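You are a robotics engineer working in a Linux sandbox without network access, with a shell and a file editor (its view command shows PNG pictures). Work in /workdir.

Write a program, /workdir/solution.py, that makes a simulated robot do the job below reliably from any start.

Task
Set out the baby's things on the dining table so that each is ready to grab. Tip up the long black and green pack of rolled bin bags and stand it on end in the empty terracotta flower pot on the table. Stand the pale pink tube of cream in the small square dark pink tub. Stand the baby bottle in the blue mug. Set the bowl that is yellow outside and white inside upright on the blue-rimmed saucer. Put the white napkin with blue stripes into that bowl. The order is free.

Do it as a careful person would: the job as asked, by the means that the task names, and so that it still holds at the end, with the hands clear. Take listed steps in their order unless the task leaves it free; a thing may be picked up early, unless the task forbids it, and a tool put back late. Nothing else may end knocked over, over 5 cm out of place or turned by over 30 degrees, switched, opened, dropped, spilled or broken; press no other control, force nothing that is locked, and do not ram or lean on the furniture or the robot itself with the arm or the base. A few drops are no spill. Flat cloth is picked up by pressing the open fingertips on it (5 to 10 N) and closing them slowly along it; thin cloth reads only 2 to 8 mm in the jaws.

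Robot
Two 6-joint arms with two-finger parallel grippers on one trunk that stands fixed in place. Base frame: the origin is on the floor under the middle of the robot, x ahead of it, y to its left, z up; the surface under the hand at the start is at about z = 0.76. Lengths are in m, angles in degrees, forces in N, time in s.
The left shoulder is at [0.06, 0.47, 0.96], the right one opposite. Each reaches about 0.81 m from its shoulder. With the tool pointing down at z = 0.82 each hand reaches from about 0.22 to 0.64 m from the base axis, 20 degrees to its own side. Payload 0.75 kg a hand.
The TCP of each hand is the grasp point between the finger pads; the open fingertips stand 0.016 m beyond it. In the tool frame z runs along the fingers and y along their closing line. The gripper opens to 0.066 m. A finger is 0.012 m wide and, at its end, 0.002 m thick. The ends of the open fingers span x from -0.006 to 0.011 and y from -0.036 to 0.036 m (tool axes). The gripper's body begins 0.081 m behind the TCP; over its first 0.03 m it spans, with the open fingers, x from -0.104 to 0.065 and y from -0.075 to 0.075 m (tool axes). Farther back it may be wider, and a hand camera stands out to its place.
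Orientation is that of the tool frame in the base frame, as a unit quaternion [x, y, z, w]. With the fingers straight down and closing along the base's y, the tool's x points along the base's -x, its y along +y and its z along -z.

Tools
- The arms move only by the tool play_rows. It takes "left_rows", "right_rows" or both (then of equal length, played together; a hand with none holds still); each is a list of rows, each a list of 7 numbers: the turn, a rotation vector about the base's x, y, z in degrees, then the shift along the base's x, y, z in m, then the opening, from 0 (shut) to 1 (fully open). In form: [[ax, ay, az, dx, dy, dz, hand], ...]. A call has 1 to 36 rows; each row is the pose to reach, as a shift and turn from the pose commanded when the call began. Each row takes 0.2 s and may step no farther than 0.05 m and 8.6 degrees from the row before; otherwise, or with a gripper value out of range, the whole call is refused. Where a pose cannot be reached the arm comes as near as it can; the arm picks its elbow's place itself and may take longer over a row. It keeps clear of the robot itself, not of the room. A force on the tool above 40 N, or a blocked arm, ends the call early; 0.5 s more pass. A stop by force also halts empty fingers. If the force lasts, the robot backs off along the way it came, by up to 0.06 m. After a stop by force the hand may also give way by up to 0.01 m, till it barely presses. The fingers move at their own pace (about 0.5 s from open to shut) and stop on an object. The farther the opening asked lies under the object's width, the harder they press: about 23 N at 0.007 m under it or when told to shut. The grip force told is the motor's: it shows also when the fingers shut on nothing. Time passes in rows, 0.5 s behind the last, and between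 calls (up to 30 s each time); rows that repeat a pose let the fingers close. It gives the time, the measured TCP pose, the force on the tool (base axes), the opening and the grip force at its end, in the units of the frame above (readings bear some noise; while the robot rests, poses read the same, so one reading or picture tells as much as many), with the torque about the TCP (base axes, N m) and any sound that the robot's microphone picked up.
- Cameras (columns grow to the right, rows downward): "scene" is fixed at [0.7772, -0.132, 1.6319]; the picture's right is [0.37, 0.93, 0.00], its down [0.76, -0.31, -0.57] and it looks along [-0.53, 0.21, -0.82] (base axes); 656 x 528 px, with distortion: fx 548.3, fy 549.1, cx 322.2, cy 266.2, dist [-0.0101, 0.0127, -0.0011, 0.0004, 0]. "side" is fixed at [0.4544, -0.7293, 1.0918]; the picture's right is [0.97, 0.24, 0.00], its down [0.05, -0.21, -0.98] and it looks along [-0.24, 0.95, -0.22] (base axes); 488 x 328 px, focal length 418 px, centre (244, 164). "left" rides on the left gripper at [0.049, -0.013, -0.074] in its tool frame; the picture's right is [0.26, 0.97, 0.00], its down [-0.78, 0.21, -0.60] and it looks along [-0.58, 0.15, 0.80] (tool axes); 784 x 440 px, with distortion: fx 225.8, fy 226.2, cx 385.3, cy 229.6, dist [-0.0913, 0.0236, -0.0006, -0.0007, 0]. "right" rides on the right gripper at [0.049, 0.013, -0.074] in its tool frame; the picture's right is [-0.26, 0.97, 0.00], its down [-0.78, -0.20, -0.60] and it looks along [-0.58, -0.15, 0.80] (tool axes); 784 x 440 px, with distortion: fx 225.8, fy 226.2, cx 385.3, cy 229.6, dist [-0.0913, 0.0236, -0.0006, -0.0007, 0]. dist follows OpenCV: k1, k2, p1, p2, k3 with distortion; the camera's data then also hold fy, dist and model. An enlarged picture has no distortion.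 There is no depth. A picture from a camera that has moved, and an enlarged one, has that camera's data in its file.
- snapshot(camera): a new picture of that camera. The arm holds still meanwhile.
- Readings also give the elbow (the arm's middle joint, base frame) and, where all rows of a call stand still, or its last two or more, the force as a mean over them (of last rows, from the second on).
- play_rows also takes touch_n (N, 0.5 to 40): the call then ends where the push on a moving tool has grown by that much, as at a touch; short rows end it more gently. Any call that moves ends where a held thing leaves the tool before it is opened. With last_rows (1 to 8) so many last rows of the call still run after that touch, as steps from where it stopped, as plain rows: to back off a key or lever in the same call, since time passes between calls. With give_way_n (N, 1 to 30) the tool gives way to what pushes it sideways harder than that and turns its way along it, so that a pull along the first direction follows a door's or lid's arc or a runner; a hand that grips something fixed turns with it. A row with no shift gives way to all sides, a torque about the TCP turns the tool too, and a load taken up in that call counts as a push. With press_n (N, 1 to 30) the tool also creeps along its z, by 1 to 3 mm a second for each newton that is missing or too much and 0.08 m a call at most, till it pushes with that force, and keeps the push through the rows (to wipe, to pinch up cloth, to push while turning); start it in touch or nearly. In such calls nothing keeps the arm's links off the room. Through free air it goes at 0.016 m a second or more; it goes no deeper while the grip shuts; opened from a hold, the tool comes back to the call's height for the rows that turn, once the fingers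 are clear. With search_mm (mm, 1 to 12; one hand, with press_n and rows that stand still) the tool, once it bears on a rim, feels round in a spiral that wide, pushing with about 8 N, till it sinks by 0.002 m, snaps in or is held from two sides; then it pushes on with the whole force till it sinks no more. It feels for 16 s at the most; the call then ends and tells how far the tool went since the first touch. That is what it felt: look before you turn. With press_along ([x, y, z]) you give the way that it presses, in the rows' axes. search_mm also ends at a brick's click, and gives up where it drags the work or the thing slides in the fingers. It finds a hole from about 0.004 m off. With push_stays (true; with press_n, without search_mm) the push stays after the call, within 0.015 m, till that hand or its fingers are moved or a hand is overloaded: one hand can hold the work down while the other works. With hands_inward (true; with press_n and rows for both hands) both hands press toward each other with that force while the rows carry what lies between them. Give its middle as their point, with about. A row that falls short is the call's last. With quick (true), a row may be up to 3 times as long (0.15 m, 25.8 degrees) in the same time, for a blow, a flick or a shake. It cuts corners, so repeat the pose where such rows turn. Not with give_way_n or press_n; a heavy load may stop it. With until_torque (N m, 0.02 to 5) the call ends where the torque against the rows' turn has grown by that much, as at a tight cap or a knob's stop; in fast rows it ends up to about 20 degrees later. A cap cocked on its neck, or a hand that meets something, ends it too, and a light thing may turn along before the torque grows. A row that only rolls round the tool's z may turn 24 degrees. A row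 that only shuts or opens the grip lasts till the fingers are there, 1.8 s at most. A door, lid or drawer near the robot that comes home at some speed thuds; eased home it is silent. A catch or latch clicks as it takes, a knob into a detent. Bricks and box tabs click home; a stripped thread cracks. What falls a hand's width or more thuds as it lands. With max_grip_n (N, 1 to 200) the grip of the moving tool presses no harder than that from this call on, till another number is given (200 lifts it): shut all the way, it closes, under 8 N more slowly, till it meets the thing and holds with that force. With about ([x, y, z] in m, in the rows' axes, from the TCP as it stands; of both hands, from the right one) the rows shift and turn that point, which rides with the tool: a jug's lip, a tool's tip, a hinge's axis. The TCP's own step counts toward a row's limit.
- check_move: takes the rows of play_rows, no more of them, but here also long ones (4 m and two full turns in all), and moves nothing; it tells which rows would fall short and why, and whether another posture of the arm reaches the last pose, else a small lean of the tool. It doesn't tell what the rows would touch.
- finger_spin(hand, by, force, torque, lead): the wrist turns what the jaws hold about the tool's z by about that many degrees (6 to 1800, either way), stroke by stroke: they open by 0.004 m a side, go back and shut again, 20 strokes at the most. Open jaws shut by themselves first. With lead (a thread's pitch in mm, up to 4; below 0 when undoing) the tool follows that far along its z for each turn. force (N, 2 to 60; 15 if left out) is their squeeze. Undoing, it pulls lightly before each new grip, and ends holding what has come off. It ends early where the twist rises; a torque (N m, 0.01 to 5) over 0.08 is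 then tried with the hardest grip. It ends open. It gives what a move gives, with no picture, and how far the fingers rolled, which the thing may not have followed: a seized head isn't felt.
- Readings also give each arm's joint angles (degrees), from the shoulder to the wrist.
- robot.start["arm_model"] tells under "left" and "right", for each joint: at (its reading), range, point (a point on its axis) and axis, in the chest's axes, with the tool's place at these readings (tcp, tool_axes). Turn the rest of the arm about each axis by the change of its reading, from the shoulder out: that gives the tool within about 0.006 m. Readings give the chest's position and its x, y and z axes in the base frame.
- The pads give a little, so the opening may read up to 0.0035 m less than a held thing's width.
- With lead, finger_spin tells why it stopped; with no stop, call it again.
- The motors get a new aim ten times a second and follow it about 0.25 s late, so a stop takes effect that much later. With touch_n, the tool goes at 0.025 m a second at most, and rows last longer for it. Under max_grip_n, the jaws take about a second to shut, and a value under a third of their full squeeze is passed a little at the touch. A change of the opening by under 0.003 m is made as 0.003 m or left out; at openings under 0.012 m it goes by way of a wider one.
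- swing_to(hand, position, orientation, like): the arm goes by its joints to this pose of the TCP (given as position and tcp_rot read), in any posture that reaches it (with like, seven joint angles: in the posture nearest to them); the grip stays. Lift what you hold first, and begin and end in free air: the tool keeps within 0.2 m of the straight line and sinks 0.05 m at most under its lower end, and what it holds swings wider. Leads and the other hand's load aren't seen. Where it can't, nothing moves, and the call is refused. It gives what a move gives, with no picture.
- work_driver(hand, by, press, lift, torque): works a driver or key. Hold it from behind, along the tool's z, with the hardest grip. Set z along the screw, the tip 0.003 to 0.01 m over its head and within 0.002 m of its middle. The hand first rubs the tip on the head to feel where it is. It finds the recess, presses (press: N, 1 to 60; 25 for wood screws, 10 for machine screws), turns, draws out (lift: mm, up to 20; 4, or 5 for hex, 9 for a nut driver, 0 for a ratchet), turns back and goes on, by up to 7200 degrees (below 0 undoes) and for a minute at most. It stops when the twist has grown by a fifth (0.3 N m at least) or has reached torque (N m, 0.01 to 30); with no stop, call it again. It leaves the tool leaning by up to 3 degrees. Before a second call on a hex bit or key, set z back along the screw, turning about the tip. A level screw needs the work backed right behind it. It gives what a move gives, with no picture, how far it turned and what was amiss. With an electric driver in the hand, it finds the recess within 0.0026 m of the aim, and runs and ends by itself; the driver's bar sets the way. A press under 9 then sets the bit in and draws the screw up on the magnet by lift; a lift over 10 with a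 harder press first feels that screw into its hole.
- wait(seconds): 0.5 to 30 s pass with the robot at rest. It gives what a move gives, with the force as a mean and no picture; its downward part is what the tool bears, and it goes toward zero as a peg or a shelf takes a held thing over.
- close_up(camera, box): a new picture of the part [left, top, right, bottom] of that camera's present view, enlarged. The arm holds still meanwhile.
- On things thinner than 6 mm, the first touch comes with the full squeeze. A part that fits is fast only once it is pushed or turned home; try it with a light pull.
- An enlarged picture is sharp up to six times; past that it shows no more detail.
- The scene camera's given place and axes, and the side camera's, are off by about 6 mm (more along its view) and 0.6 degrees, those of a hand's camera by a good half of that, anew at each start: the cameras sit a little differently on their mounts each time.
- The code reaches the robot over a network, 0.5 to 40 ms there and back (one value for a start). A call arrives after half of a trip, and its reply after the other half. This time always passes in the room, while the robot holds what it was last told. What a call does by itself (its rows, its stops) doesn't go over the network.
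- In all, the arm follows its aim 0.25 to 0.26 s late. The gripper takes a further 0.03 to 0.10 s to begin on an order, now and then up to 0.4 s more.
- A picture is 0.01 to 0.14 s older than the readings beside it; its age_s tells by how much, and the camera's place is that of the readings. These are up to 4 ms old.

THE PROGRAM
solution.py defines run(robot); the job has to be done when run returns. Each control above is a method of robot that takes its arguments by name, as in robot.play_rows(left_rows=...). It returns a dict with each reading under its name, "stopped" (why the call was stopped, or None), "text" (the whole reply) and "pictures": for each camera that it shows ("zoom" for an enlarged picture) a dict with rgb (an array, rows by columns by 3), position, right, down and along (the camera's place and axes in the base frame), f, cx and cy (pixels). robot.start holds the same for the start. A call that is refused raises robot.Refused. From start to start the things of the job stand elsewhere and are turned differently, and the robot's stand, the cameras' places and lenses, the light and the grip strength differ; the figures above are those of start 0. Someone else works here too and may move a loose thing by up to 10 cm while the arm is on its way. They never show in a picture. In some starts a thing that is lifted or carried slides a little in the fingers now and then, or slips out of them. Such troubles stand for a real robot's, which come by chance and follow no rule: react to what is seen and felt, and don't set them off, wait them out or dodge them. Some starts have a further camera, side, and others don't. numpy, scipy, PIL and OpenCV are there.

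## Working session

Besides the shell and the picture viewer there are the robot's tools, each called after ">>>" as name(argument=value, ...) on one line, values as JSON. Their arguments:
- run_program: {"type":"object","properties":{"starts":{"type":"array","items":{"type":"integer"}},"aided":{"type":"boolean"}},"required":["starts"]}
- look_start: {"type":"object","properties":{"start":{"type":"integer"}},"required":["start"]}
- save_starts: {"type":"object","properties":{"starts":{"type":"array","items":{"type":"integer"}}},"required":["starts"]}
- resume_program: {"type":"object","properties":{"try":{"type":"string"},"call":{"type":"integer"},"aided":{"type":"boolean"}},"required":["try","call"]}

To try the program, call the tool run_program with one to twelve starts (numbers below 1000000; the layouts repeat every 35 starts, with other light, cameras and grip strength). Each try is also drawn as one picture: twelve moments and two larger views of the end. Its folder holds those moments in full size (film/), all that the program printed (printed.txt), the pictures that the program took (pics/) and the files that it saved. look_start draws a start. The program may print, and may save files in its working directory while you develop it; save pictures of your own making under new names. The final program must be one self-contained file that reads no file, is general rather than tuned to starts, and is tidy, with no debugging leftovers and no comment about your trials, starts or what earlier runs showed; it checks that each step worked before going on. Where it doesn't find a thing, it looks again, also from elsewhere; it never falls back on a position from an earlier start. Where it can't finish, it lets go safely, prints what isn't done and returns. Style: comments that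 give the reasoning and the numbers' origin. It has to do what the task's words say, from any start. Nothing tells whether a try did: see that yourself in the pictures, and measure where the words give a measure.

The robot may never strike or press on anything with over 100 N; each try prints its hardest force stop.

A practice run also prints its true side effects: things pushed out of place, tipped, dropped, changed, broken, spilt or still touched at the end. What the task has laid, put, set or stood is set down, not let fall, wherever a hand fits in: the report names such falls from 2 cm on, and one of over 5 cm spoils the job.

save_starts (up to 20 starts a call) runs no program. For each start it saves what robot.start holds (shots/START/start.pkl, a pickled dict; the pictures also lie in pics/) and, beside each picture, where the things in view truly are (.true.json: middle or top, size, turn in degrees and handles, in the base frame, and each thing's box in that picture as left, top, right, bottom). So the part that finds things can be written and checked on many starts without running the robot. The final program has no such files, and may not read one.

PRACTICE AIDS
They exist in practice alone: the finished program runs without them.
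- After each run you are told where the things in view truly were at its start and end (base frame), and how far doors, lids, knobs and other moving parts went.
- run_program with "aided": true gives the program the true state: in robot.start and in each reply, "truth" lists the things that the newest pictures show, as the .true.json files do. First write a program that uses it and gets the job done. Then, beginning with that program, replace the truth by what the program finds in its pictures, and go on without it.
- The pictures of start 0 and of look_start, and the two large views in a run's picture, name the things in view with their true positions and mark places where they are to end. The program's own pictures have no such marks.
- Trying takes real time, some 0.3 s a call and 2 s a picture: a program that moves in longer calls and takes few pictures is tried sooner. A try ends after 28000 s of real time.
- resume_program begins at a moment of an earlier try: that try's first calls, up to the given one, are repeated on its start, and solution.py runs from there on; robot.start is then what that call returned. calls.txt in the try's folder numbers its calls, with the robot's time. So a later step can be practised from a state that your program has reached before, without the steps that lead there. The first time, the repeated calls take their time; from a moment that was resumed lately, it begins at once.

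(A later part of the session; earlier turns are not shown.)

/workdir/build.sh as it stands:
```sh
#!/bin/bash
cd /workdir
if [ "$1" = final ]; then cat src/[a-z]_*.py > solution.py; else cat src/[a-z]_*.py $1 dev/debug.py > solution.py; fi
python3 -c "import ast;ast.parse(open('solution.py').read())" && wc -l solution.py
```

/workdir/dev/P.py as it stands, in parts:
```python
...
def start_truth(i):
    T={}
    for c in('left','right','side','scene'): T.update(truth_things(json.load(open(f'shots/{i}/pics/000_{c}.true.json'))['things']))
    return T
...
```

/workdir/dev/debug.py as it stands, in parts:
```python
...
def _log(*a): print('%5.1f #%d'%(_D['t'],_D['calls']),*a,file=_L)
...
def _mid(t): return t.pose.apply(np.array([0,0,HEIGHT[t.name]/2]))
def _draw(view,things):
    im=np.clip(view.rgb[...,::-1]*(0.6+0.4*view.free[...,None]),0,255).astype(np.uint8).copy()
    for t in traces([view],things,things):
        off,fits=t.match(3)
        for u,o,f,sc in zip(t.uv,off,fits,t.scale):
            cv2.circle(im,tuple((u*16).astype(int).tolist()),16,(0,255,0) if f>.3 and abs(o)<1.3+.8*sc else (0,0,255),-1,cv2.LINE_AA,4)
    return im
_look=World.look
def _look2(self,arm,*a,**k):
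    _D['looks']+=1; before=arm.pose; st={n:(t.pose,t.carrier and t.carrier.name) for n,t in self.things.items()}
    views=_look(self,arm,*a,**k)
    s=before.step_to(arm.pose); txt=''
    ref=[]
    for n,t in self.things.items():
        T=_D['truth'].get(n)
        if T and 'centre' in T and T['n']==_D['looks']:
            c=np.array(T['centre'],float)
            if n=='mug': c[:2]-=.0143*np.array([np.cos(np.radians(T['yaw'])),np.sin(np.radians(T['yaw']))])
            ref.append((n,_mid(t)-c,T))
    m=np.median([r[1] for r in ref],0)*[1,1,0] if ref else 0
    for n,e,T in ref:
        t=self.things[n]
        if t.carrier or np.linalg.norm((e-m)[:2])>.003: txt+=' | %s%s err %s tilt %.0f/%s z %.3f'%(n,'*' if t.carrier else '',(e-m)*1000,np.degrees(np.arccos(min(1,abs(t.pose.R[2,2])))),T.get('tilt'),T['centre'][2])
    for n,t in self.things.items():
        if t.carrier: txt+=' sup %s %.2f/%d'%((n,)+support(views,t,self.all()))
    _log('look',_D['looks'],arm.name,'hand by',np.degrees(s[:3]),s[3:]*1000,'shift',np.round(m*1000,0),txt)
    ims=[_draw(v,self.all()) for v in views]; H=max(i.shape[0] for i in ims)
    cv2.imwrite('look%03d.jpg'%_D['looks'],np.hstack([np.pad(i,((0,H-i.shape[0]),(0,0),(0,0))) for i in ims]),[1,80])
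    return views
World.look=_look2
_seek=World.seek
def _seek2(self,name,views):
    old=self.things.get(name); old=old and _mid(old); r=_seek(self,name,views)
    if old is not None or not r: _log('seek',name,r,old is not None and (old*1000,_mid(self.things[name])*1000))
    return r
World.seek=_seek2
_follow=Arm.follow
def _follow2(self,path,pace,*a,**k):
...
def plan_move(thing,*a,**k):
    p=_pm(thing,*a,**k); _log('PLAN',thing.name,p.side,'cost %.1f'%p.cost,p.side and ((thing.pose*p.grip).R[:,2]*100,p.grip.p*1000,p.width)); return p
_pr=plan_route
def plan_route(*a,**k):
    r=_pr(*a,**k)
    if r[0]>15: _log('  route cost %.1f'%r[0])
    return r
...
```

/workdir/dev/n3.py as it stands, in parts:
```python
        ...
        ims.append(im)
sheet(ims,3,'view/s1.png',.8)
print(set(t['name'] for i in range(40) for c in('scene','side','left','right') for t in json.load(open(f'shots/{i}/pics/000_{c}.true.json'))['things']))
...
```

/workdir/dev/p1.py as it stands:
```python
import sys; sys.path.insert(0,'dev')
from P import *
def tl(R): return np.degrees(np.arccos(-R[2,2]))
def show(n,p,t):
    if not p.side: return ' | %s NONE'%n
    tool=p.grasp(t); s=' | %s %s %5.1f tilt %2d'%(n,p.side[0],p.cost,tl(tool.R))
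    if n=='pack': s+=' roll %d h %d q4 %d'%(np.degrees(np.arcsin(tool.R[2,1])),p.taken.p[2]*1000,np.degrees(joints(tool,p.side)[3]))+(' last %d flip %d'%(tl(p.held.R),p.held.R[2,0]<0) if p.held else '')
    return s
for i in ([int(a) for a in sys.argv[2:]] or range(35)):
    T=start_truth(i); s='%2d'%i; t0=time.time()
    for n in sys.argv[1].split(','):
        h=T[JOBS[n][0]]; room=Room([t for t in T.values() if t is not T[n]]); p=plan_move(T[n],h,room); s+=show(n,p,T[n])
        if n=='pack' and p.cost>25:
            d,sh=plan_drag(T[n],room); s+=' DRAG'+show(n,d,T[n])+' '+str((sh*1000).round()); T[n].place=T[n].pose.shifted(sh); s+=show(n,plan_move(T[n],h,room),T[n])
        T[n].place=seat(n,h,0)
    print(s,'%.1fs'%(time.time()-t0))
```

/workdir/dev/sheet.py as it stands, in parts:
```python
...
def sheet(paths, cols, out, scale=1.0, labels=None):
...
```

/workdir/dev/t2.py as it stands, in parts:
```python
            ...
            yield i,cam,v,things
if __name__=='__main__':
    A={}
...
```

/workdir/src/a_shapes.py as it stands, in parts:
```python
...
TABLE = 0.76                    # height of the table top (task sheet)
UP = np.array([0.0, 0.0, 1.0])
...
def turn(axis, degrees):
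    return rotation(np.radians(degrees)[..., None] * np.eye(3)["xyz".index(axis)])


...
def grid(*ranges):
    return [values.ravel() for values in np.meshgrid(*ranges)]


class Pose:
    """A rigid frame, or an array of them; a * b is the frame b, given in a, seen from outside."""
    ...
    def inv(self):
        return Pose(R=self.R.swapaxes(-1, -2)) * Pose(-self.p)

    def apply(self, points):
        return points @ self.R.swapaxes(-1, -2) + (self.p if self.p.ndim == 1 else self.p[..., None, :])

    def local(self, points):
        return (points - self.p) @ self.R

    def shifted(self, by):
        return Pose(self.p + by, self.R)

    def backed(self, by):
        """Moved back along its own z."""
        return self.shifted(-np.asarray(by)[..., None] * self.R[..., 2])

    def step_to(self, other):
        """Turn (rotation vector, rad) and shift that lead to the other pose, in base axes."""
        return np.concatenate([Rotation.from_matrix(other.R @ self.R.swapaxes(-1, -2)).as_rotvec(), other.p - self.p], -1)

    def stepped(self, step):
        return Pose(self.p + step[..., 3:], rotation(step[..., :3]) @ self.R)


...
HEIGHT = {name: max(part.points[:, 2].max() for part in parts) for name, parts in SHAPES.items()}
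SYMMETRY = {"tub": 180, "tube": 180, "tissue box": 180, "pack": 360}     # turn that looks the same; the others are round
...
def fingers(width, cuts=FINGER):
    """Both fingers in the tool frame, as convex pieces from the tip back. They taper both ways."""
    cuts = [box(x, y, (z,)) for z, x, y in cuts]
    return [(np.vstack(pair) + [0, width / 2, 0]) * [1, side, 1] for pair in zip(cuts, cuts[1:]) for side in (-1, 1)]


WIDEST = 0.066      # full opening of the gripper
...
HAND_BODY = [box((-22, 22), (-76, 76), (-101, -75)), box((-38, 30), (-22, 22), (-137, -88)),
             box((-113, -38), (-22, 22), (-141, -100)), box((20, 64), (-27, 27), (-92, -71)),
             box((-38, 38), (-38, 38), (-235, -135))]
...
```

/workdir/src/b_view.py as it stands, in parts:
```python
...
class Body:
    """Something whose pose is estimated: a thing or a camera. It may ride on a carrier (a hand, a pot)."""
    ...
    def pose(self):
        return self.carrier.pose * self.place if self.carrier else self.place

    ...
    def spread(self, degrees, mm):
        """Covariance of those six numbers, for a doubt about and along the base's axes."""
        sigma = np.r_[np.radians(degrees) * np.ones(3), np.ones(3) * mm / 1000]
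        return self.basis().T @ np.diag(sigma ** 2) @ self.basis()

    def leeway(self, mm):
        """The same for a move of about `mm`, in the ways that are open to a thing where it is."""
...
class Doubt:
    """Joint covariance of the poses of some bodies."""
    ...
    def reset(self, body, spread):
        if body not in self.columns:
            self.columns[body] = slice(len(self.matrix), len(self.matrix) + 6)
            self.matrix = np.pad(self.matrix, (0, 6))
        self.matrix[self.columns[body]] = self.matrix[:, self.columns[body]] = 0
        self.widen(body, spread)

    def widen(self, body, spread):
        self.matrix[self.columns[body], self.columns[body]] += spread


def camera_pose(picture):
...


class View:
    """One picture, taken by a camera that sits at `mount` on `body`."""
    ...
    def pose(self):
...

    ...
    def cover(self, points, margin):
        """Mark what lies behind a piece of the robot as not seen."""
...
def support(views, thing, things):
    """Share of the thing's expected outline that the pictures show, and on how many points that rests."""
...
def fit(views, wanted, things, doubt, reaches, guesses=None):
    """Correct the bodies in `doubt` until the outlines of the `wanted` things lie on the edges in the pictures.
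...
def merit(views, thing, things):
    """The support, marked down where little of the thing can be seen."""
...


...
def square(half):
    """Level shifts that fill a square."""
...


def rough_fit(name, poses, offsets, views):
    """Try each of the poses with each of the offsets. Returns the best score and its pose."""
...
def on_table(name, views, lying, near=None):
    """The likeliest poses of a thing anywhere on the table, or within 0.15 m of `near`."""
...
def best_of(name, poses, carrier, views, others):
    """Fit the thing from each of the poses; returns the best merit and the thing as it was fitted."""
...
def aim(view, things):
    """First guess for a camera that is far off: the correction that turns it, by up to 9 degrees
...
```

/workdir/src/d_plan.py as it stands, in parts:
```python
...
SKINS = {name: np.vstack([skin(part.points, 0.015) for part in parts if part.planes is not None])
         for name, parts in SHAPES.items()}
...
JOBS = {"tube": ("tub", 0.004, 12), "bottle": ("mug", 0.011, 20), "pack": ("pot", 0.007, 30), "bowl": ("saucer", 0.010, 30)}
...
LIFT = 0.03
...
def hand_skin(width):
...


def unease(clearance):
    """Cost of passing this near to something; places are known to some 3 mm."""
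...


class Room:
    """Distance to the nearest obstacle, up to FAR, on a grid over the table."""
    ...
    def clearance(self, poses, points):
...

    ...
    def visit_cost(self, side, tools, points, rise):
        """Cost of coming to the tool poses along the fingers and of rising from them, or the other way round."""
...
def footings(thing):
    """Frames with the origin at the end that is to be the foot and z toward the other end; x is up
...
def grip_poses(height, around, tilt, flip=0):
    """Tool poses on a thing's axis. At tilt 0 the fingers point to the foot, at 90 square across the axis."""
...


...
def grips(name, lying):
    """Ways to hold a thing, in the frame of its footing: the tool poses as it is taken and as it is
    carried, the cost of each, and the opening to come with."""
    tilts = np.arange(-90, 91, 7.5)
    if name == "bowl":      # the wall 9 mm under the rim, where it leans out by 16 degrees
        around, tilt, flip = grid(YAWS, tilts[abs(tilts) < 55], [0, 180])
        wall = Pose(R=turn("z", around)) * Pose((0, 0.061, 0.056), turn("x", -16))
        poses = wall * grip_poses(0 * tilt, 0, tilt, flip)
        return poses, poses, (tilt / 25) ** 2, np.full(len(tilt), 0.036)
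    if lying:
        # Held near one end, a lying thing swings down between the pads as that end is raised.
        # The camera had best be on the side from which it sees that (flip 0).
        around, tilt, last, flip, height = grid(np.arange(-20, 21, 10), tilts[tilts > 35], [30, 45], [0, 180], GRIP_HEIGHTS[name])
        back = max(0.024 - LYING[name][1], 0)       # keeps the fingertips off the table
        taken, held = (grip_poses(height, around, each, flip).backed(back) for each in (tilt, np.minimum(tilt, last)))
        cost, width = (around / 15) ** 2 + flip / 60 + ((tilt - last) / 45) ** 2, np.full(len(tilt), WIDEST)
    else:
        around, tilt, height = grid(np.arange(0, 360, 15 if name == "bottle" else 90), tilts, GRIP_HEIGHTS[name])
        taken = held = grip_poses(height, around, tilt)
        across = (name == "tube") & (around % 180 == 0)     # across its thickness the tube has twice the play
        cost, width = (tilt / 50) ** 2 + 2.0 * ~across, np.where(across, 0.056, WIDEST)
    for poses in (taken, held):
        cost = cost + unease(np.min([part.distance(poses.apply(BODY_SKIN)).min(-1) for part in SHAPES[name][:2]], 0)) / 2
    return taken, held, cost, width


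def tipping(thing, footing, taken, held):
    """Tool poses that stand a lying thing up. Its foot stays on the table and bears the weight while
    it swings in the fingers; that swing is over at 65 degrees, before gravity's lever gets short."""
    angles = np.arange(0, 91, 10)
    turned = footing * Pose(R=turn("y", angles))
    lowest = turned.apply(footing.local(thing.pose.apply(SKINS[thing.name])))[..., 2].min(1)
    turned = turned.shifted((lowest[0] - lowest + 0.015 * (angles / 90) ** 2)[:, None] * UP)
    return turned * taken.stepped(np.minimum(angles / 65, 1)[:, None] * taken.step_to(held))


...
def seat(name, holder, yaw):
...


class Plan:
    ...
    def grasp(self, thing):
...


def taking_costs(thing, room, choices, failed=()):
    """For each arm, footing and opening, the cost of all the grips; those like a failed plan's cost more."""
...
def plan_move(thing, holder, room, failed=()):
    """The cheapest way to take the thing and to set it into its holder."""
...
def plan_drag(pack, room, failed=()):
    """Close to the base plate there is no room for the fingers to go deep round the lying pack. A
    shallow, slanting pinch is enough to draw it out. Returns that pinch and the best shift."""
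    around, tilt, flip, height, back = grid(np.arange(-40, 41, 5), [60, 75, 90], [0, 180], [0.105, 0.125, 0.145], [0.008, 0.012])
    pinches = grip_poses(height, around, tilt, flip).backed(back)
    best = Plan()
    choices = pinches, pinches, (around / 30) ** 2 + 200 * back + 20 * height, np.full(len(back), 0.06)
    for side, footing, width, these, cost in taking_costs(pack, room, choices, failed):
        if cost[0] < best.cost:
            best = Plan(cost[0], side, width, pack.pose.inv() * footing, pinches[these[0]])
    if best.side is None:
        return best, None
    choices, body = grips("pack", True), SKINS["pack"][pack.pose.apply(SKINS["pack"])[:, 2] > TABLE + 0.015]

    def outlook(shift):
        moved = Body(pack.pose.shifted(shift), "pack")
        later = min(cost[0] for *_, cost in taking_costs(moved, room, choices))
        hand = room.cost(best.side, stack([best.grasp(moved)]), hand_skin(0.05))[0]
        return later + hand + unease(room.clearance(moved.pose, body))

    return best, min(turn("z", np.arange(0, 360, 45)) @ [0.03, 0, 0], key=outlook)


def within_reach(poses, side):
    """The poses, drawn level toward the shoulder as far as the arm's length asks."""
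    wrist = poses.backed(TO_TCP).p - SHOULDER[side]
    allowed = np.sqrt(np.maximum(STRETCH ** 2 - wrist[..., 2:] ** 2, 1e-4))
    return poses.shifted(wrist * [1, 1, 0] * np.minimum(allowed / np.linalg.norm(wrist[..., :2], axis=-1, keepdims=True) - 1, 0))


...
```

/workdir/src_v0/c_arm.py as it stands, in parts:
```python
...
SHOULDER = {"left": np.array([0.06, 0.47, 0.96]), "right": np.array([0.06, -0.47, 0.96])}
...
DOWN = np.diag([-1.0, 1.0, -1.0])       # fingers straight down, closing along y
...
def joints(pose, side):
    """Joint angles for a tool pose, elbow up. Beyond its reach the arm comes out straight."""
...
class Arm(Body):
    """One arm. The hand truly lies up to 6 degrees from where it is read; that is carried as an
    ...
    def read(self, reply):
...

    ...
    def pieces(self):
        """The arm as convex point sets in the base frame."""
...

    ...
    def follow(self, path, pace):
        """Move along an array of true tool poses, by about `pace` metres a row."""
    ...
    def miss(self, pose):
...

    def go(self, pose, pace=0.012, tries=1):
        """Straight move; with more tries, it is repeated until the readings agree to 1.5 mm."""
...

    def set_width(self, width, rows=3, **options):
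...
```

```bash
cd /workdir && sed -i 's/np.degrees(np.arccos(-R\[2,2\]))/np.degrees(np.arccos(np.clip(-R[2,2],-1,1)))/' dev/p1.py && cat > dev/top2.py <<'EOF'
import sys; sys.path.insert(0,'dev')
from P import *; from sheet import sheet
def top(things,extra=(),k=1000,label=''):
    im=np.full((int(.5*k),int(.75*k),3),255,np.uint8)
    def px(P): return np.c_[(P[:,1]+.22)*k,(P[:,0]-.15)*k].astype(np.int32)
    cv2.rectangle(im,(0,0),(im.shape[1],int(.031*k)),(90,90,90),-1)
    col=dict(pot=(40,90,200),tub=(80,0,160),tube=(220,180,255),bottle=(200,200,220),mug=(200,120,40),bowl=(0,210,240),saucer=(220,220,220),pack=(0,130,0))
    for t in things: cv2.fillPoly(im,[cv2.convexHull(px(t.pose.apply(SKINS[t.name])))],col.get(t.name,(255,60,0)))
    for P,c in extra: cv2.polylines(im,[cv2.convexHull(px(P))],True,c,1)
    cv2.putText(im,label,(3,im.shape[0]-5),0,.5,(0,0,0),1); return im
if __name__=='__main__':
    sheet([top(start_truth(i).values(),k=360,label=str(i)) for i in range(35)],7,'view/s1.png')
EOF
python3 dev/top2.py
```

```text
(no output)
```

View /workdir/view/s1.png

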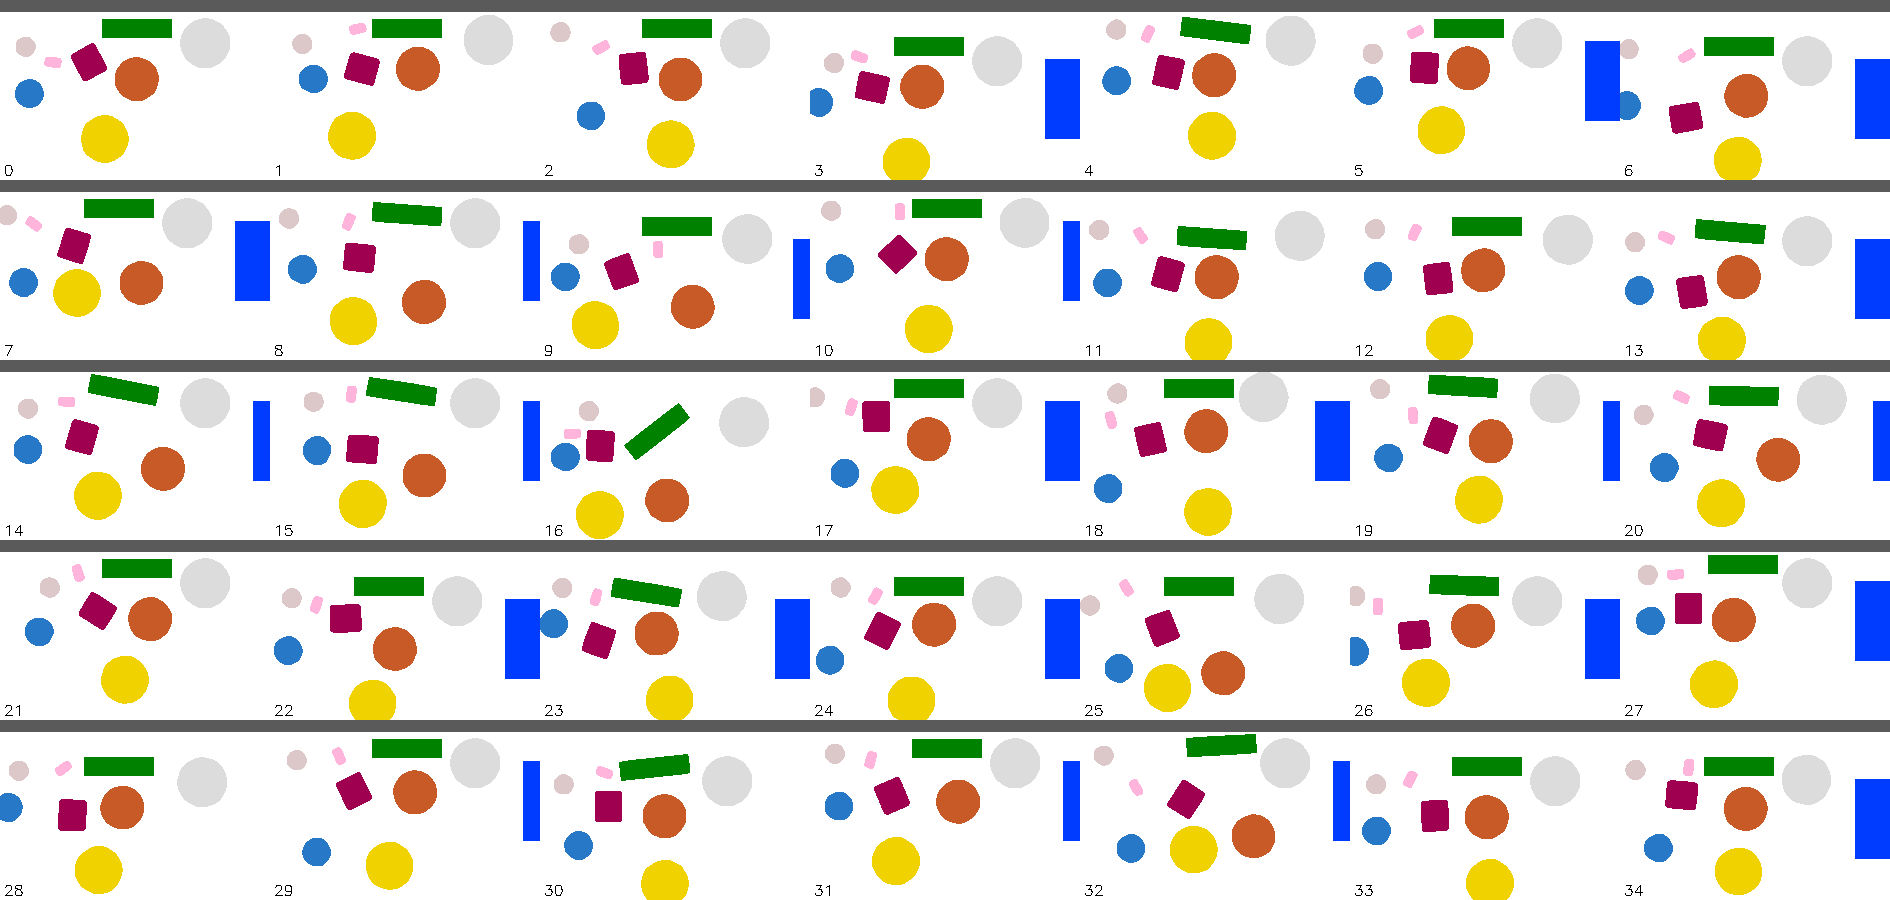

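```bash
cd /workdir && python3 - <<'EOF'
s=open('src/d_plan.py').read()
a=s.index('    if best.side is None:\n        return best, None'); b=s.index('def within_reach')
s=s[:a]+'''    if best.side is None:
        return best, None
    pinch = best.grasp(pack)
    yaw, dx, dy = grid([-20, -10, 0, 10, 20], np.arange(-0.03, 0.051, 0.01), np.arange(-0.06, 0.061, 0.02))
    goals = Pose(pinch.p + np.c_[dx, dy, 0 * dx], turn("z", yaw) @ pinch.R)
    halfway = pinch.stepped(pinch.step_to(goals) / 2)
    body = pinch.local(pack.pose.apply(SKINS["pack"]))[pack.pose.apply(SKINS["pack"])[:, 2] > TABLE + 0.012]
    cost = 30 * np.hypot(dx, dy) + abs(yaw) / 20 + room.visit_cost(best.side, goals, hand_skin(best.width), LIFT) / 2
    for poses in (halfway, goals):
        cost += (unease(room.clearance(poses, body)) + room.cost(best.side, poses, hand_skin(0.05))) / 2
    choices = grips("pack", True)
    few = np.argsort(cost)[:30]
    later = [min(each[0] for *_, each in taking_costs(Body(goals[k] * pinch.inv() * pack.pose, "pack"), room, choices)) for k in few]
    return best, goals[few[np.argmin(cost[few] + 2 * np.array(later))]]


'''+s[b:]
s=s.replace("Returns that pinch and the best shift.","Returns that pinch and where to take it.")
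open('src/d_plan.py','w').write(s)
EOF
cat > dev/p1.py <<'EOF'
import sys; sys.path.insert(0,'dev')
from P import *
def tl(R): return np.degrees(np.arccos(np.clip(-R[2,2],-1,1)))
def show(n,p,t,room):
    if not p.side: return ' | %s NONE'%n
    tool=p.grasp(t); pts=hand_skin(p.width)
    c=min(room.clearance(tool.backed(b),pts) for b in (0,.03,.06))
    s=' | %s %s %3.0f c%2.0f'%(n[:4],p.side[0],p.cost,c*1000)
    if n=='pack' and p.held: s+='/%2.0f'%(1000*room.clearance(tipping(t,t.pose*p.footing,p.taken,p.held),pts).min())
    s+=' t%2d'%tl(tool.R)
    if n=='pack': s+=' r%d h%d q%d'%(np.degrees(np.arcsin(tool.R[2,1])),p.taken.p[2]*1000,np.degrees(joints(tool,p.side)[3]))+(' l%d f%d'%(round(tl(p.held.R)),p.held.R[2,0]<0) if p.held else '')
    return s
for i in ([int(a) for a in sys.argv[2:]] or range(35)):
    T=start_truth(i); s='%2d'%i; t0=time.time()
    for n in ('tube','bottle','pack','bowl'):
        h=T[JOBS[n][0]]
        if n in sys.argv[1]:
            room=Room([t for t in T.values() if t is not T[n]]); p=plan_move(T[n],h,room); s+=show(n,p,T[n],room)
            for _ in range(2):
                if n=='pack' and p.cost>35:
                    d,g=plan_drag(T[n],room); st=d.grasp(T[n]).step_to(g); s+=' DRAG'+show(n,d,T[n],room)+' %d %d %d'%(*(st[3:5]*1000).round(),np.degrees(st[2]).round()); T[n].place=g*d.grasp(T[n]).inv()*T[n].pose; p=plan_move(T[n],h,room); s+=show(n,p,T[n],room)
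        T[n].place=seat(n,h,0)
    print(s,'%.0fs'%(time.time()-t0))
EOF
(python3 dev/p1.py pack $(seq 0 16) > view/a.txt & python3 dev/p1.py pack $(seq 17 34) > view/b.txt; wait); cat view/a.txt view/b.txt | sed 's/| pack//g'
```

```text
 0  l 166 c-6/-6 t29 r19 h143 q-5 l45 f0 DRAG  l  13 c13 t41 r30 h151 q-56 50 40 0  l  21 c20/ 3 t22 r0 h143 q-54 l30 f0 6s
 1  l 165 c-6/-6 t24 r19 h143 q-9 l30 f0 DRAG  l  17 c 7 t21 r-14 h148 q-5 10 0 0  l 138 c 5/ 1 t17 r9 h143 q-1 l30 f0 DRAG  l  13 c 9 t17 r-9 h147 q-1 0 0 0  l 138 c 5/ 1 t17 r9 h143 q-1 l30 f0 13s
 2  l 170 c-6/-6 t35 r-19 h143 q-63 l30 f0 DRAG  l  15 c11 t38 r25 h149 q-58 30 40 -10  l  13 c15/14 t37 r0 h143 q-79 l30 f0 7s
 3  l  31 c10/ 4 t31 r10 h143 q18 l30 f1 1s
 4  l  35 c 6/ 2 t38 r-9 h143 q-76 l30 f0 DRAG  l  14 c11 t30 r-5 h149 q-66 30 40 0  l  16 c23/ 6 t29 r0 h143 q-69 l30 f0 7s
 5  l 365 c 0/ 0 t 9 r10 h143 q16 l30 f0 DRAG  l  22 c11 t38 r-25 h151 q-60 30 40 0  l 136 c 6/-0 t24 r-10 h143 q-48 l30 f0 DRAG  l   9 c19 t15 r-5 h147 q-28 0 0 0  l 136 c 6/-0 t24 r-10 h143 q-48 l30 f0 12s
 6  l   7 c25/21 t22 r0 h143 q9 l45 f0 1s
 7  l 161 c-6/-6 t21 r19 h143 q-14 l30 f0 DRAG  l   9 c19 t24 r-25 h105 q-22 40 -20 -20  l   7 c27/27 t 0 r0 h143 q0 l30 f0 7s
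 8  l  12 c15/15 t10 r-9 h143 q-10 l30 f0 1s
 9  l   5 c30/30 t 0 r0 h143 q0 l45 f0 1s
10  l 165 c-6/-6 t29 r19 h143 q-5 l45 f0 DRAG  l  13 c13 t41 r30 h151 q-56 40 40 10  l  16 c23/ 6 t 7 r0 h143 q-10 l30 f0 6s
11  l  19 c14/ 9 t31 r10 h143 q21 l30 f1 1s
12  l  12 c23/12 t37 r0 h143 q-92 l30 f0 1s
13  l   7 c29/17 t22 r0 h143 q10 l30 f0 1s
14  l  19 c13/13 t38 r10 h143 q-72 l30 f1 1s
15  l  16 c15/15 t31 r10 h143 q-60 l30 f1 1s
16  l   9 c26/26 t 0 r0 h143 q0 l30 f1 1s
17  l 165 c-6/-6 t29 r19 h143 q-6 l30 f0 DRAG  l  13 c15 t41 r30 h151 q-58 50 40 0  l  19 c20/ 4 t22 r0 h143 q-49 l30 f0 6s
18  l 167 c-6/-6 t29 r19 h143 q-6 l30 f0 DRAG  l  15 c11 t24 r19 h148 q-10 20 -20 -10  l  21 c13/ 5 t10 r9 h143 q-8 l30 f0 7s
19  l 364 c 0/ 0 t24 r9 h143 q0 l45 f0 DRAG  l  17 c 9 t25 r-24 h105 q-21 10 -20 10  l  32 c 5/ 5 t24 r9 h143 q-2 l45 f0 7s
20  l  13 c18/18 t 9 r-10 h133 q-10 l30 f0 1s
21  l 160 c-6/-6 t21 r19 h143 q-13 l45 f0 DRAG  l  14 c11 t20 r-19 h145 q-19 10 0 0  l  24 c 7/ 7 t10 r9 h143 q-10 l45 f0 6s
22  l  13 c13/13 t 0 r0 h133 q0 l45 f0 1s
23  l   8 c30/13 t14 r0 h143 q8 l30 f0 1s
24  l  22 c11/ 7 t31 r10 h143 q18 l30 f1 1s
25  l  10 c16/16 t 0 r0 h133 q0 l45 f0 1s
26  l  14 c15/10 t30 r0 h143 q11 l30 f0 1s
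27  l 364 c 0/ 0 t 0 r0 h143 q0 l30 f0 DRAG  l  23 c 6 t42 r40 h148 q-41 50 20 10  l  18 c11/ 9 t 9 r10 h143 q16 l30 f0 7s
28  l  18 c17/ 6 t30 r0 h143 q11 l30 f0 1s
29  l 165 c-6/-6 t29 r19 h143 q-5 l30 f0 DRAG  l  13 c13 t28 r25 h148 q-12 20 0 0  l  33 c 7/ 2 t15 r0 h143 q6 l30 f0 8s
30  l  11 c18/18 t 9 r10 h143 q12 l30 f1 1s
31  l 160 c-6/-6 t21 r19 h143 q-13 l45 f0 DRAG  l  11 c15 t28 r-24 h127 q-11 20 -20 0  l  11 c17/17 t 9 r10 h143 q-10 l30 f0 7s
32  l 171 c-6/-6 t21 r19 h143 q-14 l45 f0 DRAG  l  16 c11 t28 r24 h108 q-12 40 20 0  l   7 c22/22 t 0 r0 h143 q0 l45 f0 6s
33  l   8 c19/19 t30 r0 h143 q12 l30 f0 1s
34  l  15 c16/10 t22 r0 h143 q9 l30 f0 1s
```

```bash
cd /workdir && python3 - <<'EOF'
s=open('src/d_plan.py').read()
s=s.replace('''    """Tool poses that stand a lying thing up. Its foot stays on the table and bears the weight while
    it swings in the fingers; that swing is over at 65 degrees, before gravity's lever gets short."""''','''    """Tool poses that stand a lying thing up. Its foot stays on the table and bears part of the weight.
    First it swings in the fingers, while gravity's lever is long; then the hand turns with it."""''')
s=s.replace('''    return turned * taken.stepped(np.minimum(angles / 65, 1)[:, None] * taken.step_to(held))''','''    swing = taken.step_to(held)
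    return turned * taken.stepped(np.minimum(np.radians(angles) / (np.linalg.norm(swing[:3]) + 1e-6), 1)[:, None] * swing)''')
s=s.replace("grid(np.arange(-20, 21, 10), tilts[tilts > 35]","grid(np.arange(-15, 16, 5), tilts[tilts > 35]")
open('src/d_plan.py','w').write(s)
EOF
(python3 dev/p1.py pack 0 1 2 3 4 5 10 11 > view/a.txt & python3 dev/p1.py pack 17 18 19 21 24 27 28 29 > view/b.txt; wait); cat view/a.txt view/b.txt | sed 's/| pack//g'
```

```text
 0  l 147 c 0/ 0 t21 r14 h143 q-5 l45 f0 DRAG  l  13 c13 t41 r30 h151 q-56 30 40 -10  l  11 c18/14 t23 r-5 h143 q-46 l45 f0 8s
 1  l 147 c 0/ 0 t21 r14 h143 q-5 l45 f0 DRAG  l  17 c 7 t21 r-14 h148 q-5 10 0 0  l  33 c 5/ 3 t17 r9 h143 q-1 l45 f0 7s
 2  l 148 c 0/ 0 t16 r14 h143 q-10 l45 f0 DRAG  l  15 c11 t38 r25 h149 q-58 30 40 -10  l  12 c18/14 t30 r-5 h143 q-61 l30 f0 8s
 3  l  29 c 6/ 6 t26 r15 h143 q21 l30 f1 1s
 4  l  29 c 7/ 6 t30 r-5 h143 q-68 l30 f0 2s
 5  l 365 c 0/ 0 t31 r10 h143 q2 l30 f0 DRAG  l  22 c11 t38 r-25 h151 q-60 30 40 -10  l  24 c18/ 2 t30 r-4 h143 q-62 l30 f0 8s
10  l 147 c 0/ 0 t21 r14 h143 q-5 l45 f0 DRAG  l  13 c13 t41 r30 h151 q-56 40 40 10  l  16 c23/ 6 t 7 r0 h143 q-10 l30 f0 8s
11  l  18 c14/10 t31 r10 h143 q21 l30 f1 1s
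17  l 148 c 0/ 0 t21 r14 h143 q-6 l45 f0 DRAG  l  13 c15 t41 r30 h151 q-58 40 20 10  l 417 c-27/-27 t12 r10 h143 q-6 l45 f0 DRAG  l   8 c24 t31 r-10 h149 q-70 0 0 0  l 417 c-27/-27 t12 r10 h143 q-6 l45 f0 15s
18  l 147 c 0/ 0 t21 r14 h143 q-6 l45 f0 DRAG  l  15 c11 t24 r19 h148 q-10 20 -20 -10  l  20 c13/ 6 t10 r9 h143 q-8 l45 f0 9s
19  l 364 c 0/ 0 t24 r9 h143 q0 l45 f0 DRAG  l  17 c 9 t25 r-24 h105 q-21 10 -20 10  l  32 c 5/ 5 t24 r9 h143 q-2 l45 f0 8s
21  l  41 c 3/ 3 t15 r14 h143 q-15 l45 f0 DRAG  l  14 c11 t20 r-19 h145 q-19 20 0 0  l  17 c10/10 t 5 r4 h143 q-5 l45 f0 8s
24  l  20 c18/ 6 t30 r-5 h143 q14 l30 f0 2s
27  l 364 c 0/ 0 t 0 r0 h143 q0 l30 f0 DRAG  l  23 c 6 t42 r40 h148 q-41 50 20 10  l  13 c18/10 t 4 r5 h143 q7 l30 f0 7s
28  l  15 c17/10 t30 r0 h143 q11 l30 f0 1s
29  l 147 c 0/ 0 t21 r14 h143 q-5 l45 f0 DRAG  l  13 c13 t28 r25 h148 q-12 20 0 0  l  22 c11/ 6 t23 r5 h143 q5 l30 f0 8s
```

```bash
cd /workdir && cat > dev/p3.py <<'EOF'
import sys; sys.path.insert(0,'dev')
from P import *; from top2 import top; from sheet import sheet
ims=[]
for i in (17,1,5,19):
    T=start_truth(i)
    for n in('tube','bottle'): T[n].place=seat(n,T[JOBS[n][0]],0)
    room=Room([t for t in T.values() if t is not T['pack']]); pk=T['pack']
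    d,g=plan_drag(pk,room); ex=[(d.grasp(pk).apply(p),(0,0,255)) for p in fingers(.06)+HAND_BODY[:1]]; ims.append(top(T.values(),ex,k=620))
    pk.place=g*d.grasp(pk).inv()*pk.pose
    taken,held,_,_=ch=grips('pack',True)
    for side,f,w,these,cost in taking_costs(pk,room,ch):
        if side=='left':
            for k,c in list(zip(these,cost))[:3]:
                path=tipping(pk,f,taken[k],held[k]); print(i,'%.1f'%c,room.cost(side,path,hand_skin(w)).round(0),np.degrees(joints(path,side)[:,4]).round(0))
    p=plan_move(pk,T['pot'],room); ims.append(top(T.values(),[(p.grasp(pk).apply(q),(0,0,255)) for q in fingers(.066)+HAND_BODY[:1]],k=620))
sheet(ims,4,'view/s1.png')
EOF
python3 dev/p3.py
```

```text
17 6.2 [  3.   3.   5.  13. 117. 117.   9.   2.  inf  inf] [ 22.  24.  26.  36.  51.  67.  84. 102. 124. 143.]
17 6.7 [  3.   4.   6.  14. 123. 123.  10.   1.  inf  inf] [ 22.  26.  30.  33.  49.  66.  83. 101. 122. 142.]
17 6.9 [  3.   3.   5.   9. 118. 127.   9.   2.   1.  inf] [ 22.  24.  26.  29.  33.  49.  65.  82. 101. 130.]
17 276.8 [138. 138. 138. 138. 138. 120.   5.   1.   1.   1.] [86. 88. 89. 80. 68. 58. 49. 43. 40. 44.]
17 276.8 [138. 138. 138. 138. 138. 120.   5.   1.   1.   1.] [76. 78. 79. 80. 68. 58. 49. 43. 40. 44.]
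17 276.9 [138. 138. 138. 138. 138. 117.   6.   1.   1.   1.] [54. 56. 58. 59. 60. 55. 46. 39. 36. 39.]
1 249.1 [123. 124.  inf 127. 124.   4.   1.   1.   1.  inf] [ 30.  21.   8.  22.  38.  55.  71.  86. 102. 119.]
1 249.6 [123. 124. 134. 139. 124.   3.   1.   0.   0.   0.] [ 30.  25.  22.  14.  23.  39.  55.  71.  86. 103.]
1 252.7 [123. 133. 138. 126. 119.   6.   1.   0.   0.   2.] [ 29.  32.  35.  39.  43.  54.  70.  85. 101. 117.]
1 16.9 [11.  8.  5.  9. 13. 10.  6.  3.  1.  1.] [69. 71. 73. 73. 64. 56. 50. 47. 48. 55.]
1 17.8 [11.  8.  5.  9. 13. 10.  6.  2.  1.  1.] [69. 71. 73. 73. 73. 69. 61. 54. 50. 50.]
1 18.3 [10.  8. 11. 14. 13. 10.  6.  3.  1.  1.] [60. 63. 64. 66. 64. 56. 50. 47. 48. 55.]
5 5.7 [  3.   3.   6. 118.  16.   9.  10.   2.   1.  inf] [ 33.  34.  35.  41.  51.  64.  78.  93. 108. 126.]
5 6.0 [  4.   2.   6. 118.  16.   9.  10.   2.   1.  inf] [ 37.  36.  35.  41.  51.  64.  78.  93. 108. 126.]
5 6.3 [ 3.  3.  4. 10. 16.  9.  9.  2.  1.  1.] [ 33.  34.  35.  36.  40.  50.  63.  77.  91. 107.]
5 250.9 [121. 138. 138. 138. 126.   7.   3.   1.   1.   1.] [93. 84. 74. 63. 53. 44. 36. 32. 34. 43.]
5 250.9 [121. 126. 138. 138. 126.   7.   2.   0.   0.   1.] [93. 96. 92. 82. 71. 62. 53. 46. 41. 41.]
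5 255.8 [123. 138. 138. 138. 126.   7.   3.   1.   1.   1.] [84. 84. 74. 63. 53. 44. 36. 32. 34. 43.]
19 20.8 [12.  9.  7.  4.  2.  1.  0.  0.  1.  1.] [93. 94. 95. 84. 71. 59. 49. 40. 34. 35.]
19 21.6 [12.  9.  7.  4.  3.  1.  0.  0.  0.  1.] [93. 94. 95. 94. 90. 77. 65. 54. 44. 37.]
19 21.6 [11.  9.  5.  3.  2.  1.  0.  0.  1.  1.] [81. 83. 84. 84. 71. 59. 49. 40. 34. 35.]
19 136.0 [120. 120.  14.   5.   5.   1.   0.   1.  inf  inf] [ 41.  43.  45.  48.  54.  71.  89. 109. 135. 143.]
19 136.1 [120. 120.  14.   8.   5.   1.   0.   1.  inf  inf] [ 32.  34.  36.  38.  54.  71.  89. 109. 135. 143.]
19 136.1 [120. 120.  14.   5.   5.   1.   0.   1.  inf  inf] [ 50.  52.  55.  57.  60.  71.  89. 109. 135. 143.]
```

View /workdir/view/s1.png

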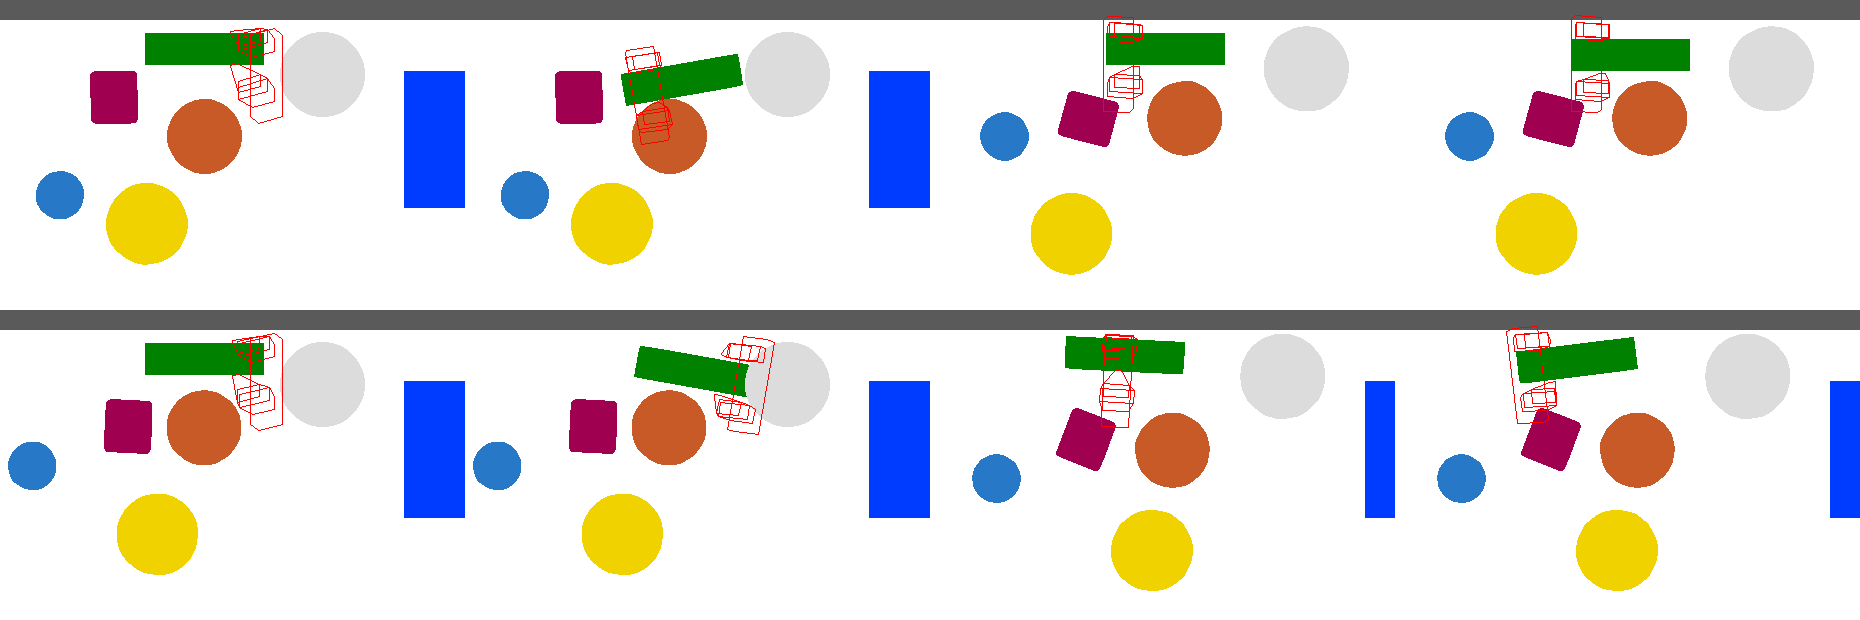

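```bash
cd /workdir && cat > src/e_world.py <<'EOF'


# ------------------------------------------------------------ what is where

# Things in the order in which they are sought: those of a colour of their own first.
PLAIN, OTHERS = ["pot", "tub", "tissue box", "mug", "tube", "bottle"], ["saucer", "bowl", "pack"]
FOUND, SURE = 0.33, 0.62        # merits; wrong places stay under the first, clear views reach the second


def swung(thing):
    """Poses that a held thing can take by swinging about the closing line and sliding down."""
    swing, slide = grid(np.arange(-60, 61, 5), [0, 0.008, 0.016, 0.024])
    poses = thing.carrier.pose * Pose(R=turn("y", swing)) * thing.place
    return poses.backed(slide * np.sign(thing.pose.R[2, 2]))


def in_holder(name, holder):
    """Poses of a thing that stands or leans in its holder, whichever way it is turned."""
    lean, toward, yaw = grid({"pack": [0, 10, 20], "tube": [0, 15], "bottle": [0, 6], "bowl": [0]}[name],
                             np.arange(0, 360, 45), np.arange(0, SYMMETRY.get(name, 1), 30))
    keep = (lean > 0) | (toward == 0)
    return (seat(name, holder, toward) * Pose(R=turn("y", lean) @ turn("z", yaw - toward)))[keep]


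class World:
    """The poses of all things, cameras and hands, kept up to date from pictures."""

    def __init__(self, robot):
        self.robot, self.things, self.views = robot, {}, []
        self.changes = 0        # counts the times that a thing turned out to be elsewhere
        pictures = robot.start["pictures"]
        self.arms = {side: Arm(robot, side) for side in SHOULDER}
        self.cameras = [Body(camera_pose(pictures[name]), name) for name in ("scene", "side") if name in pictures]
        # The task sheet's figures for the cameras; for the joints, what adds up to its 2 to 6 degrees.
        self.doubt = Doubt({camera: np.diag(np.r_[np.radians([0.6] * 3), 0.005, 0.005, 0.01] ** 2) for camera in self.cameras})
        for arm in self.arms.values():
            self.doubt.reset(arm, np.diag(np.radians([1.5, 2, 2.5, 3, 3.5, 2.5]) ** 2))
            self.seat_camera(arm, pictures[arm.name])

    def all(self, *but):
        return [thing for name, thing in self.things.items() if name not in but]

    def missing(self):
        return [name for name in PLAIN + OTHERS if name not in self.things]

    @staticmethod
    def seat_camera(arm, picture):
        """Find how the hand's camera truly sits, from the fingertips in its picture."""
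        view, tips = View(picture, Body(arm.pose), arm.mount), Body(arm.pose, "fingers")
        fit([view], [tips], [tips], Doubt({tips: tips.spread(0.35, 3.5)}), (5, 3, 2, 1))
        arm.mount = tips.pose.inv() * view.pose

    def view(self, body):
        picture = self.robot.snapshot(camera=body.name)["pictures"][body.name]
        view = View(picture, body, body.mount if isinstance(body, Arm) else Pose())
        for arm in self.arms.values():
            for points in map(arm.pose.apply, fingers(arm.width)) if arm is body else arm.pieces():
                view.cover(points, 7 if arm is body else 3)
        return view

    def survey(self):
        """The first look: find what is plain to see from above, then line up each further camera on that."""
        views = self.views = [self.view(body) for body in self.cameras + list(self.arms.values())]
        for name in PLAIN:
            self.seek(name, views[:1])
        for count in range(2, len(views) + 1):
            newest = views[count - 1]
            fit(views[:count], self.all(), self.all(), self.doubt, (20, 12, 6), {newest.body: aim(newest, self.all())})
        for arm in self.arms.values():
            arm.travelled = np.zeros(6)
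        self.review(PLAIN)

    def look(self, arm, *watched):
        """Correct all poses from new pictures of the fixed cameras and of this hand's.

        The watched things are those that the hand is about to meet: they are checked more strictly."""
        for each in self.arms.values():     # the joints' offsets change with the posture
            self.doubt.widen(each, np.diag((np.radians(0.1) + 0.025 * np.minimum(each.travelled, 0.8)) ** 2))
            each.travelled = np.zeros(6)
        for thing in self.all():
            self.doubt.widen(thing, thing.leeway(3 if thing.carrier is arm or thing.name in watched else 0.7))
        self.views = [self.view(body) for body in self.cameras + [arm]]
        fit(self.views, self.all(), self.all(), self.doubt, (22, 14, 8, 4, 2))
        self.review(watched)

    def review(self, watched):
        """Seek anew what is still missing, or does not show where it should."""
        before = self.changes
        for name in PLAIN + OTHERS:
            if name in self.things:
                shown = np.array([support([view], self.things[name], self.all()) for view in self.views])
                share, total = shown[shown[:, 1] > 5].T
                if not len(share) or (np.average(share, weights=total) > 0.6 if name in watched else share.max() > 0.45):
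                    continue
            self.seek(name, self.views)
        if self.changes > before:
            fit(self.views, self.all(), self.all(), self.doubt, (10, 5, 2))

    def whereabouts(self, name, views):
        """The ways in which a thing can be placed, the likeliest first: each a carrier and some poses."""
        thing, holder = self.things.get(name), self.things.get(JOBS[name][0]) if name in JOBS else None
        if thing and isinstance(thing.carrier, Arm):
            yield thing.carrier, [rough_fit(name, swung(thing)[part::4], np.zeros((1, 3)), views)[1] for part in range(4)]
            return
        if thing:
            yield thing.carrier, [thing.pose]
        if thing and thing.carrier:
            yield holder, [rough_fit(name, in_holder(name, holder), square(0.02), views)[1]]
        for near in [thing.pose.apply(HEIGHT[name] / 2 * UP), None] if thing else [None]:
            for lying in [name == "pack"] + [True] * (name in ("tube", "bottle") and len(views) > 1):
                yield None, on_table(name, views, lying, near)
        if holder and not thing:
            yield holder, [rough_fit(name, in_holder(name, holder), square(0.02), views)[1]]

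    def seek(self, name, views):
        """Search for a thing, and take it to be where it fits clearly better than at its old place."""
        old = merit(views, self.things[name], self.all()) if name in self.things else 0
        score, found = max(FOUND, old + 0.06), None
        for carrier, poses in self.whereabouts(name, views):
            score, found = max((score, found), best_of(name, poses, carrier, views, self.all(name)), key=lambda pair: pair[0])
            if found and score > SURE:
                break
        if found:
            thing = self.things.setdefault(name, found)
            thing.carrier, thing.place = found.carrier, found.place
            self.doubt.reset(thing, thing.leeway(6 if thing.carrier else 25))
            self.changes += 1
EOF
cat > src/f_job.py <<'EOF'


# ------------------------------------------------------------------ the job

# An idle hand waits over the base plate, out of the other arm's way and of the cameras' view of the table.
REST = {side: Pose((0.17, 0.32 * sign, 1.06), turn("z", -40 * sign) @ DOWN) for side, sign in (("left", 1), ("right", -1))}


def held_by(world, arm):
    return [thing for thing in world.all() if thing.carrier is arm]


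def travel(world, arm, goal):
    """Take the hand, and what it holds, to a pose along a clear route."""
    load = held_by(world, arm)
    room = Room([thing for thing in world.all() if thing not in load])
    points = np.vstack([hand_skin(arm.width if load else max(arm.width, arm.opening * WIDEST))]
                       + [thing.place.apply(SKINS[thing.name]) for thing in load])
    cost, path = plan_route(arm.name, arm.pose, goal, room, points)
    arm.follow(path, 0.02 if load else 0.03)


def rest(world, arm):
    if arm.miss(REST[arm.name]) > 0.05:
        travel(world, arm, REST[arm.name])


def run(robot):
    pass
EOF
python3 - <<'EOF'
s=open('/workdir/dev/debug.py').read()
s=s.replace('''    views=_look(self,arm,*a,**k)
''','''    _look(self,arm,*a,**k); views=self.views
''').replace('''    return views
World.look=_look2''','''World.look=_look2
_survey=World.survey
def _survey2(self):
    _survey(self); views=self.views
    _log('survey',' '.join('%s %.2f'%(n,merit(views,t,self.all())) for n,t in self.things.items()),'MISSING' if self.missing() else '',self.missing() or '')
    ims=[_draw(v,self.all()) for v in views]; H=max(i.shape[0] for i in ims)
    cv2.imwrite('look000.jpg',np.hstack([np.pad(i,((0,H-i.shape[0]),(0,0),(0,0))) for i in ims]),[1,80])
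World.survey=_survey2''')
a=s.index('def _seek2'); b=s.index('World.seek=_seek2')
s=s[:a]+'''def _seek2(self,name,views):
    old=self.things.get(name); m=old and merit(views,old,self.all()); old=old and _mid(old); c=self.changes; t0=_time.process_time(); _seek(self,name,views); r=self.changes>c
    if old is not None: _log('seek',name,'%.2f'%m,'%.1fs'%(_time.process_time()-t0),*(('->%.2f'%merit(views,self.things[name],self.all()),'by',(_mid(self.things[name])-old)*1000,'tilt %.0f'%np.degrees(np.arccos(min(1,abs(self.things[name].pose.R[2,2]))))) if r else ('kept',)))
    elif not r or _D['looks']: _log('seek',name,'found' if r else 'not found',r and _mid(self.things[name])*1000)
'''+s[b:]
s=s.replace("p.side and ((thing.pose*p.grip).R[:,2]*100,p.grip.p*1000,p.width)","p.side and (p.grasp(thing).R[:,2]*100,p.taken.p*1000,p.held.R[:,2]*100,p.width)")
open('/workdir/dev/debug.py','w').write(s)
EOF
cat > dev/x_pack.py <<'EOF'

def run(robot):
    world=World(robot); arm=world.arms['left']
    for a in world.arms.values(): rest(world,a)
    world.survey(); pack=world.things['pack']
    def tr(tag):
        o=robot.snapshot(camera='side'); T=[t for t in o['truth'] if t['name'].startswith('roll')]
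        _log('TRUTH',tag,T and (T[0]['centre'],T[0]['yaw'],T[0]['tilt']),'w %.1f'%(arm.width*1000),arm.pose.p*1000)
    for h,alpha in ((.135,0),(.143,22),(.115,0)):
        foot=min(footings(pack),key=lambda f:f.p[1]); foot=pack.pose.inv()*foot
        g=grip_poses(np.array([h]),0,90-alpha,0)[0]
        travel(world,arm,(pack.pose*foot*g).backed(.07))
        world.look(arm,'pack')
        foot=pack.pose.inv()*min(footings(pack),key=lambda f:f.p[1])
        arm.go(pack.pose*foot*g,tries=2); p0=arm.pose; F=pack.pose*foot
        arm.set_width(0,max_grip_n=30); tr('closed %s'%((h,alpha),))
        try:
            for z in (.04,.065,.085,.1,.115,.13):
                if z>h-.005: break
                arm.go(p0.shifted(z*UP)); tr('z %.3f'%z)
            arm.go(p0.shifted((h-.045)*UP+F.R[:,2]*.025)); tr('back')
            arm.go(p0.shifted(.002*UP+F.R[:,2]*.025)); tr('down')
        except Trouble as e: _log(e); tr('lost')
        arm.set_width(.066); arm.go(arm.pose.shifted(.08*UP))
        del world.things['pack']; world.look(arm); pack=world.things['pack']
EOF
./build.sh dev/x_pack.py
```

```text
1171 solution.py
```

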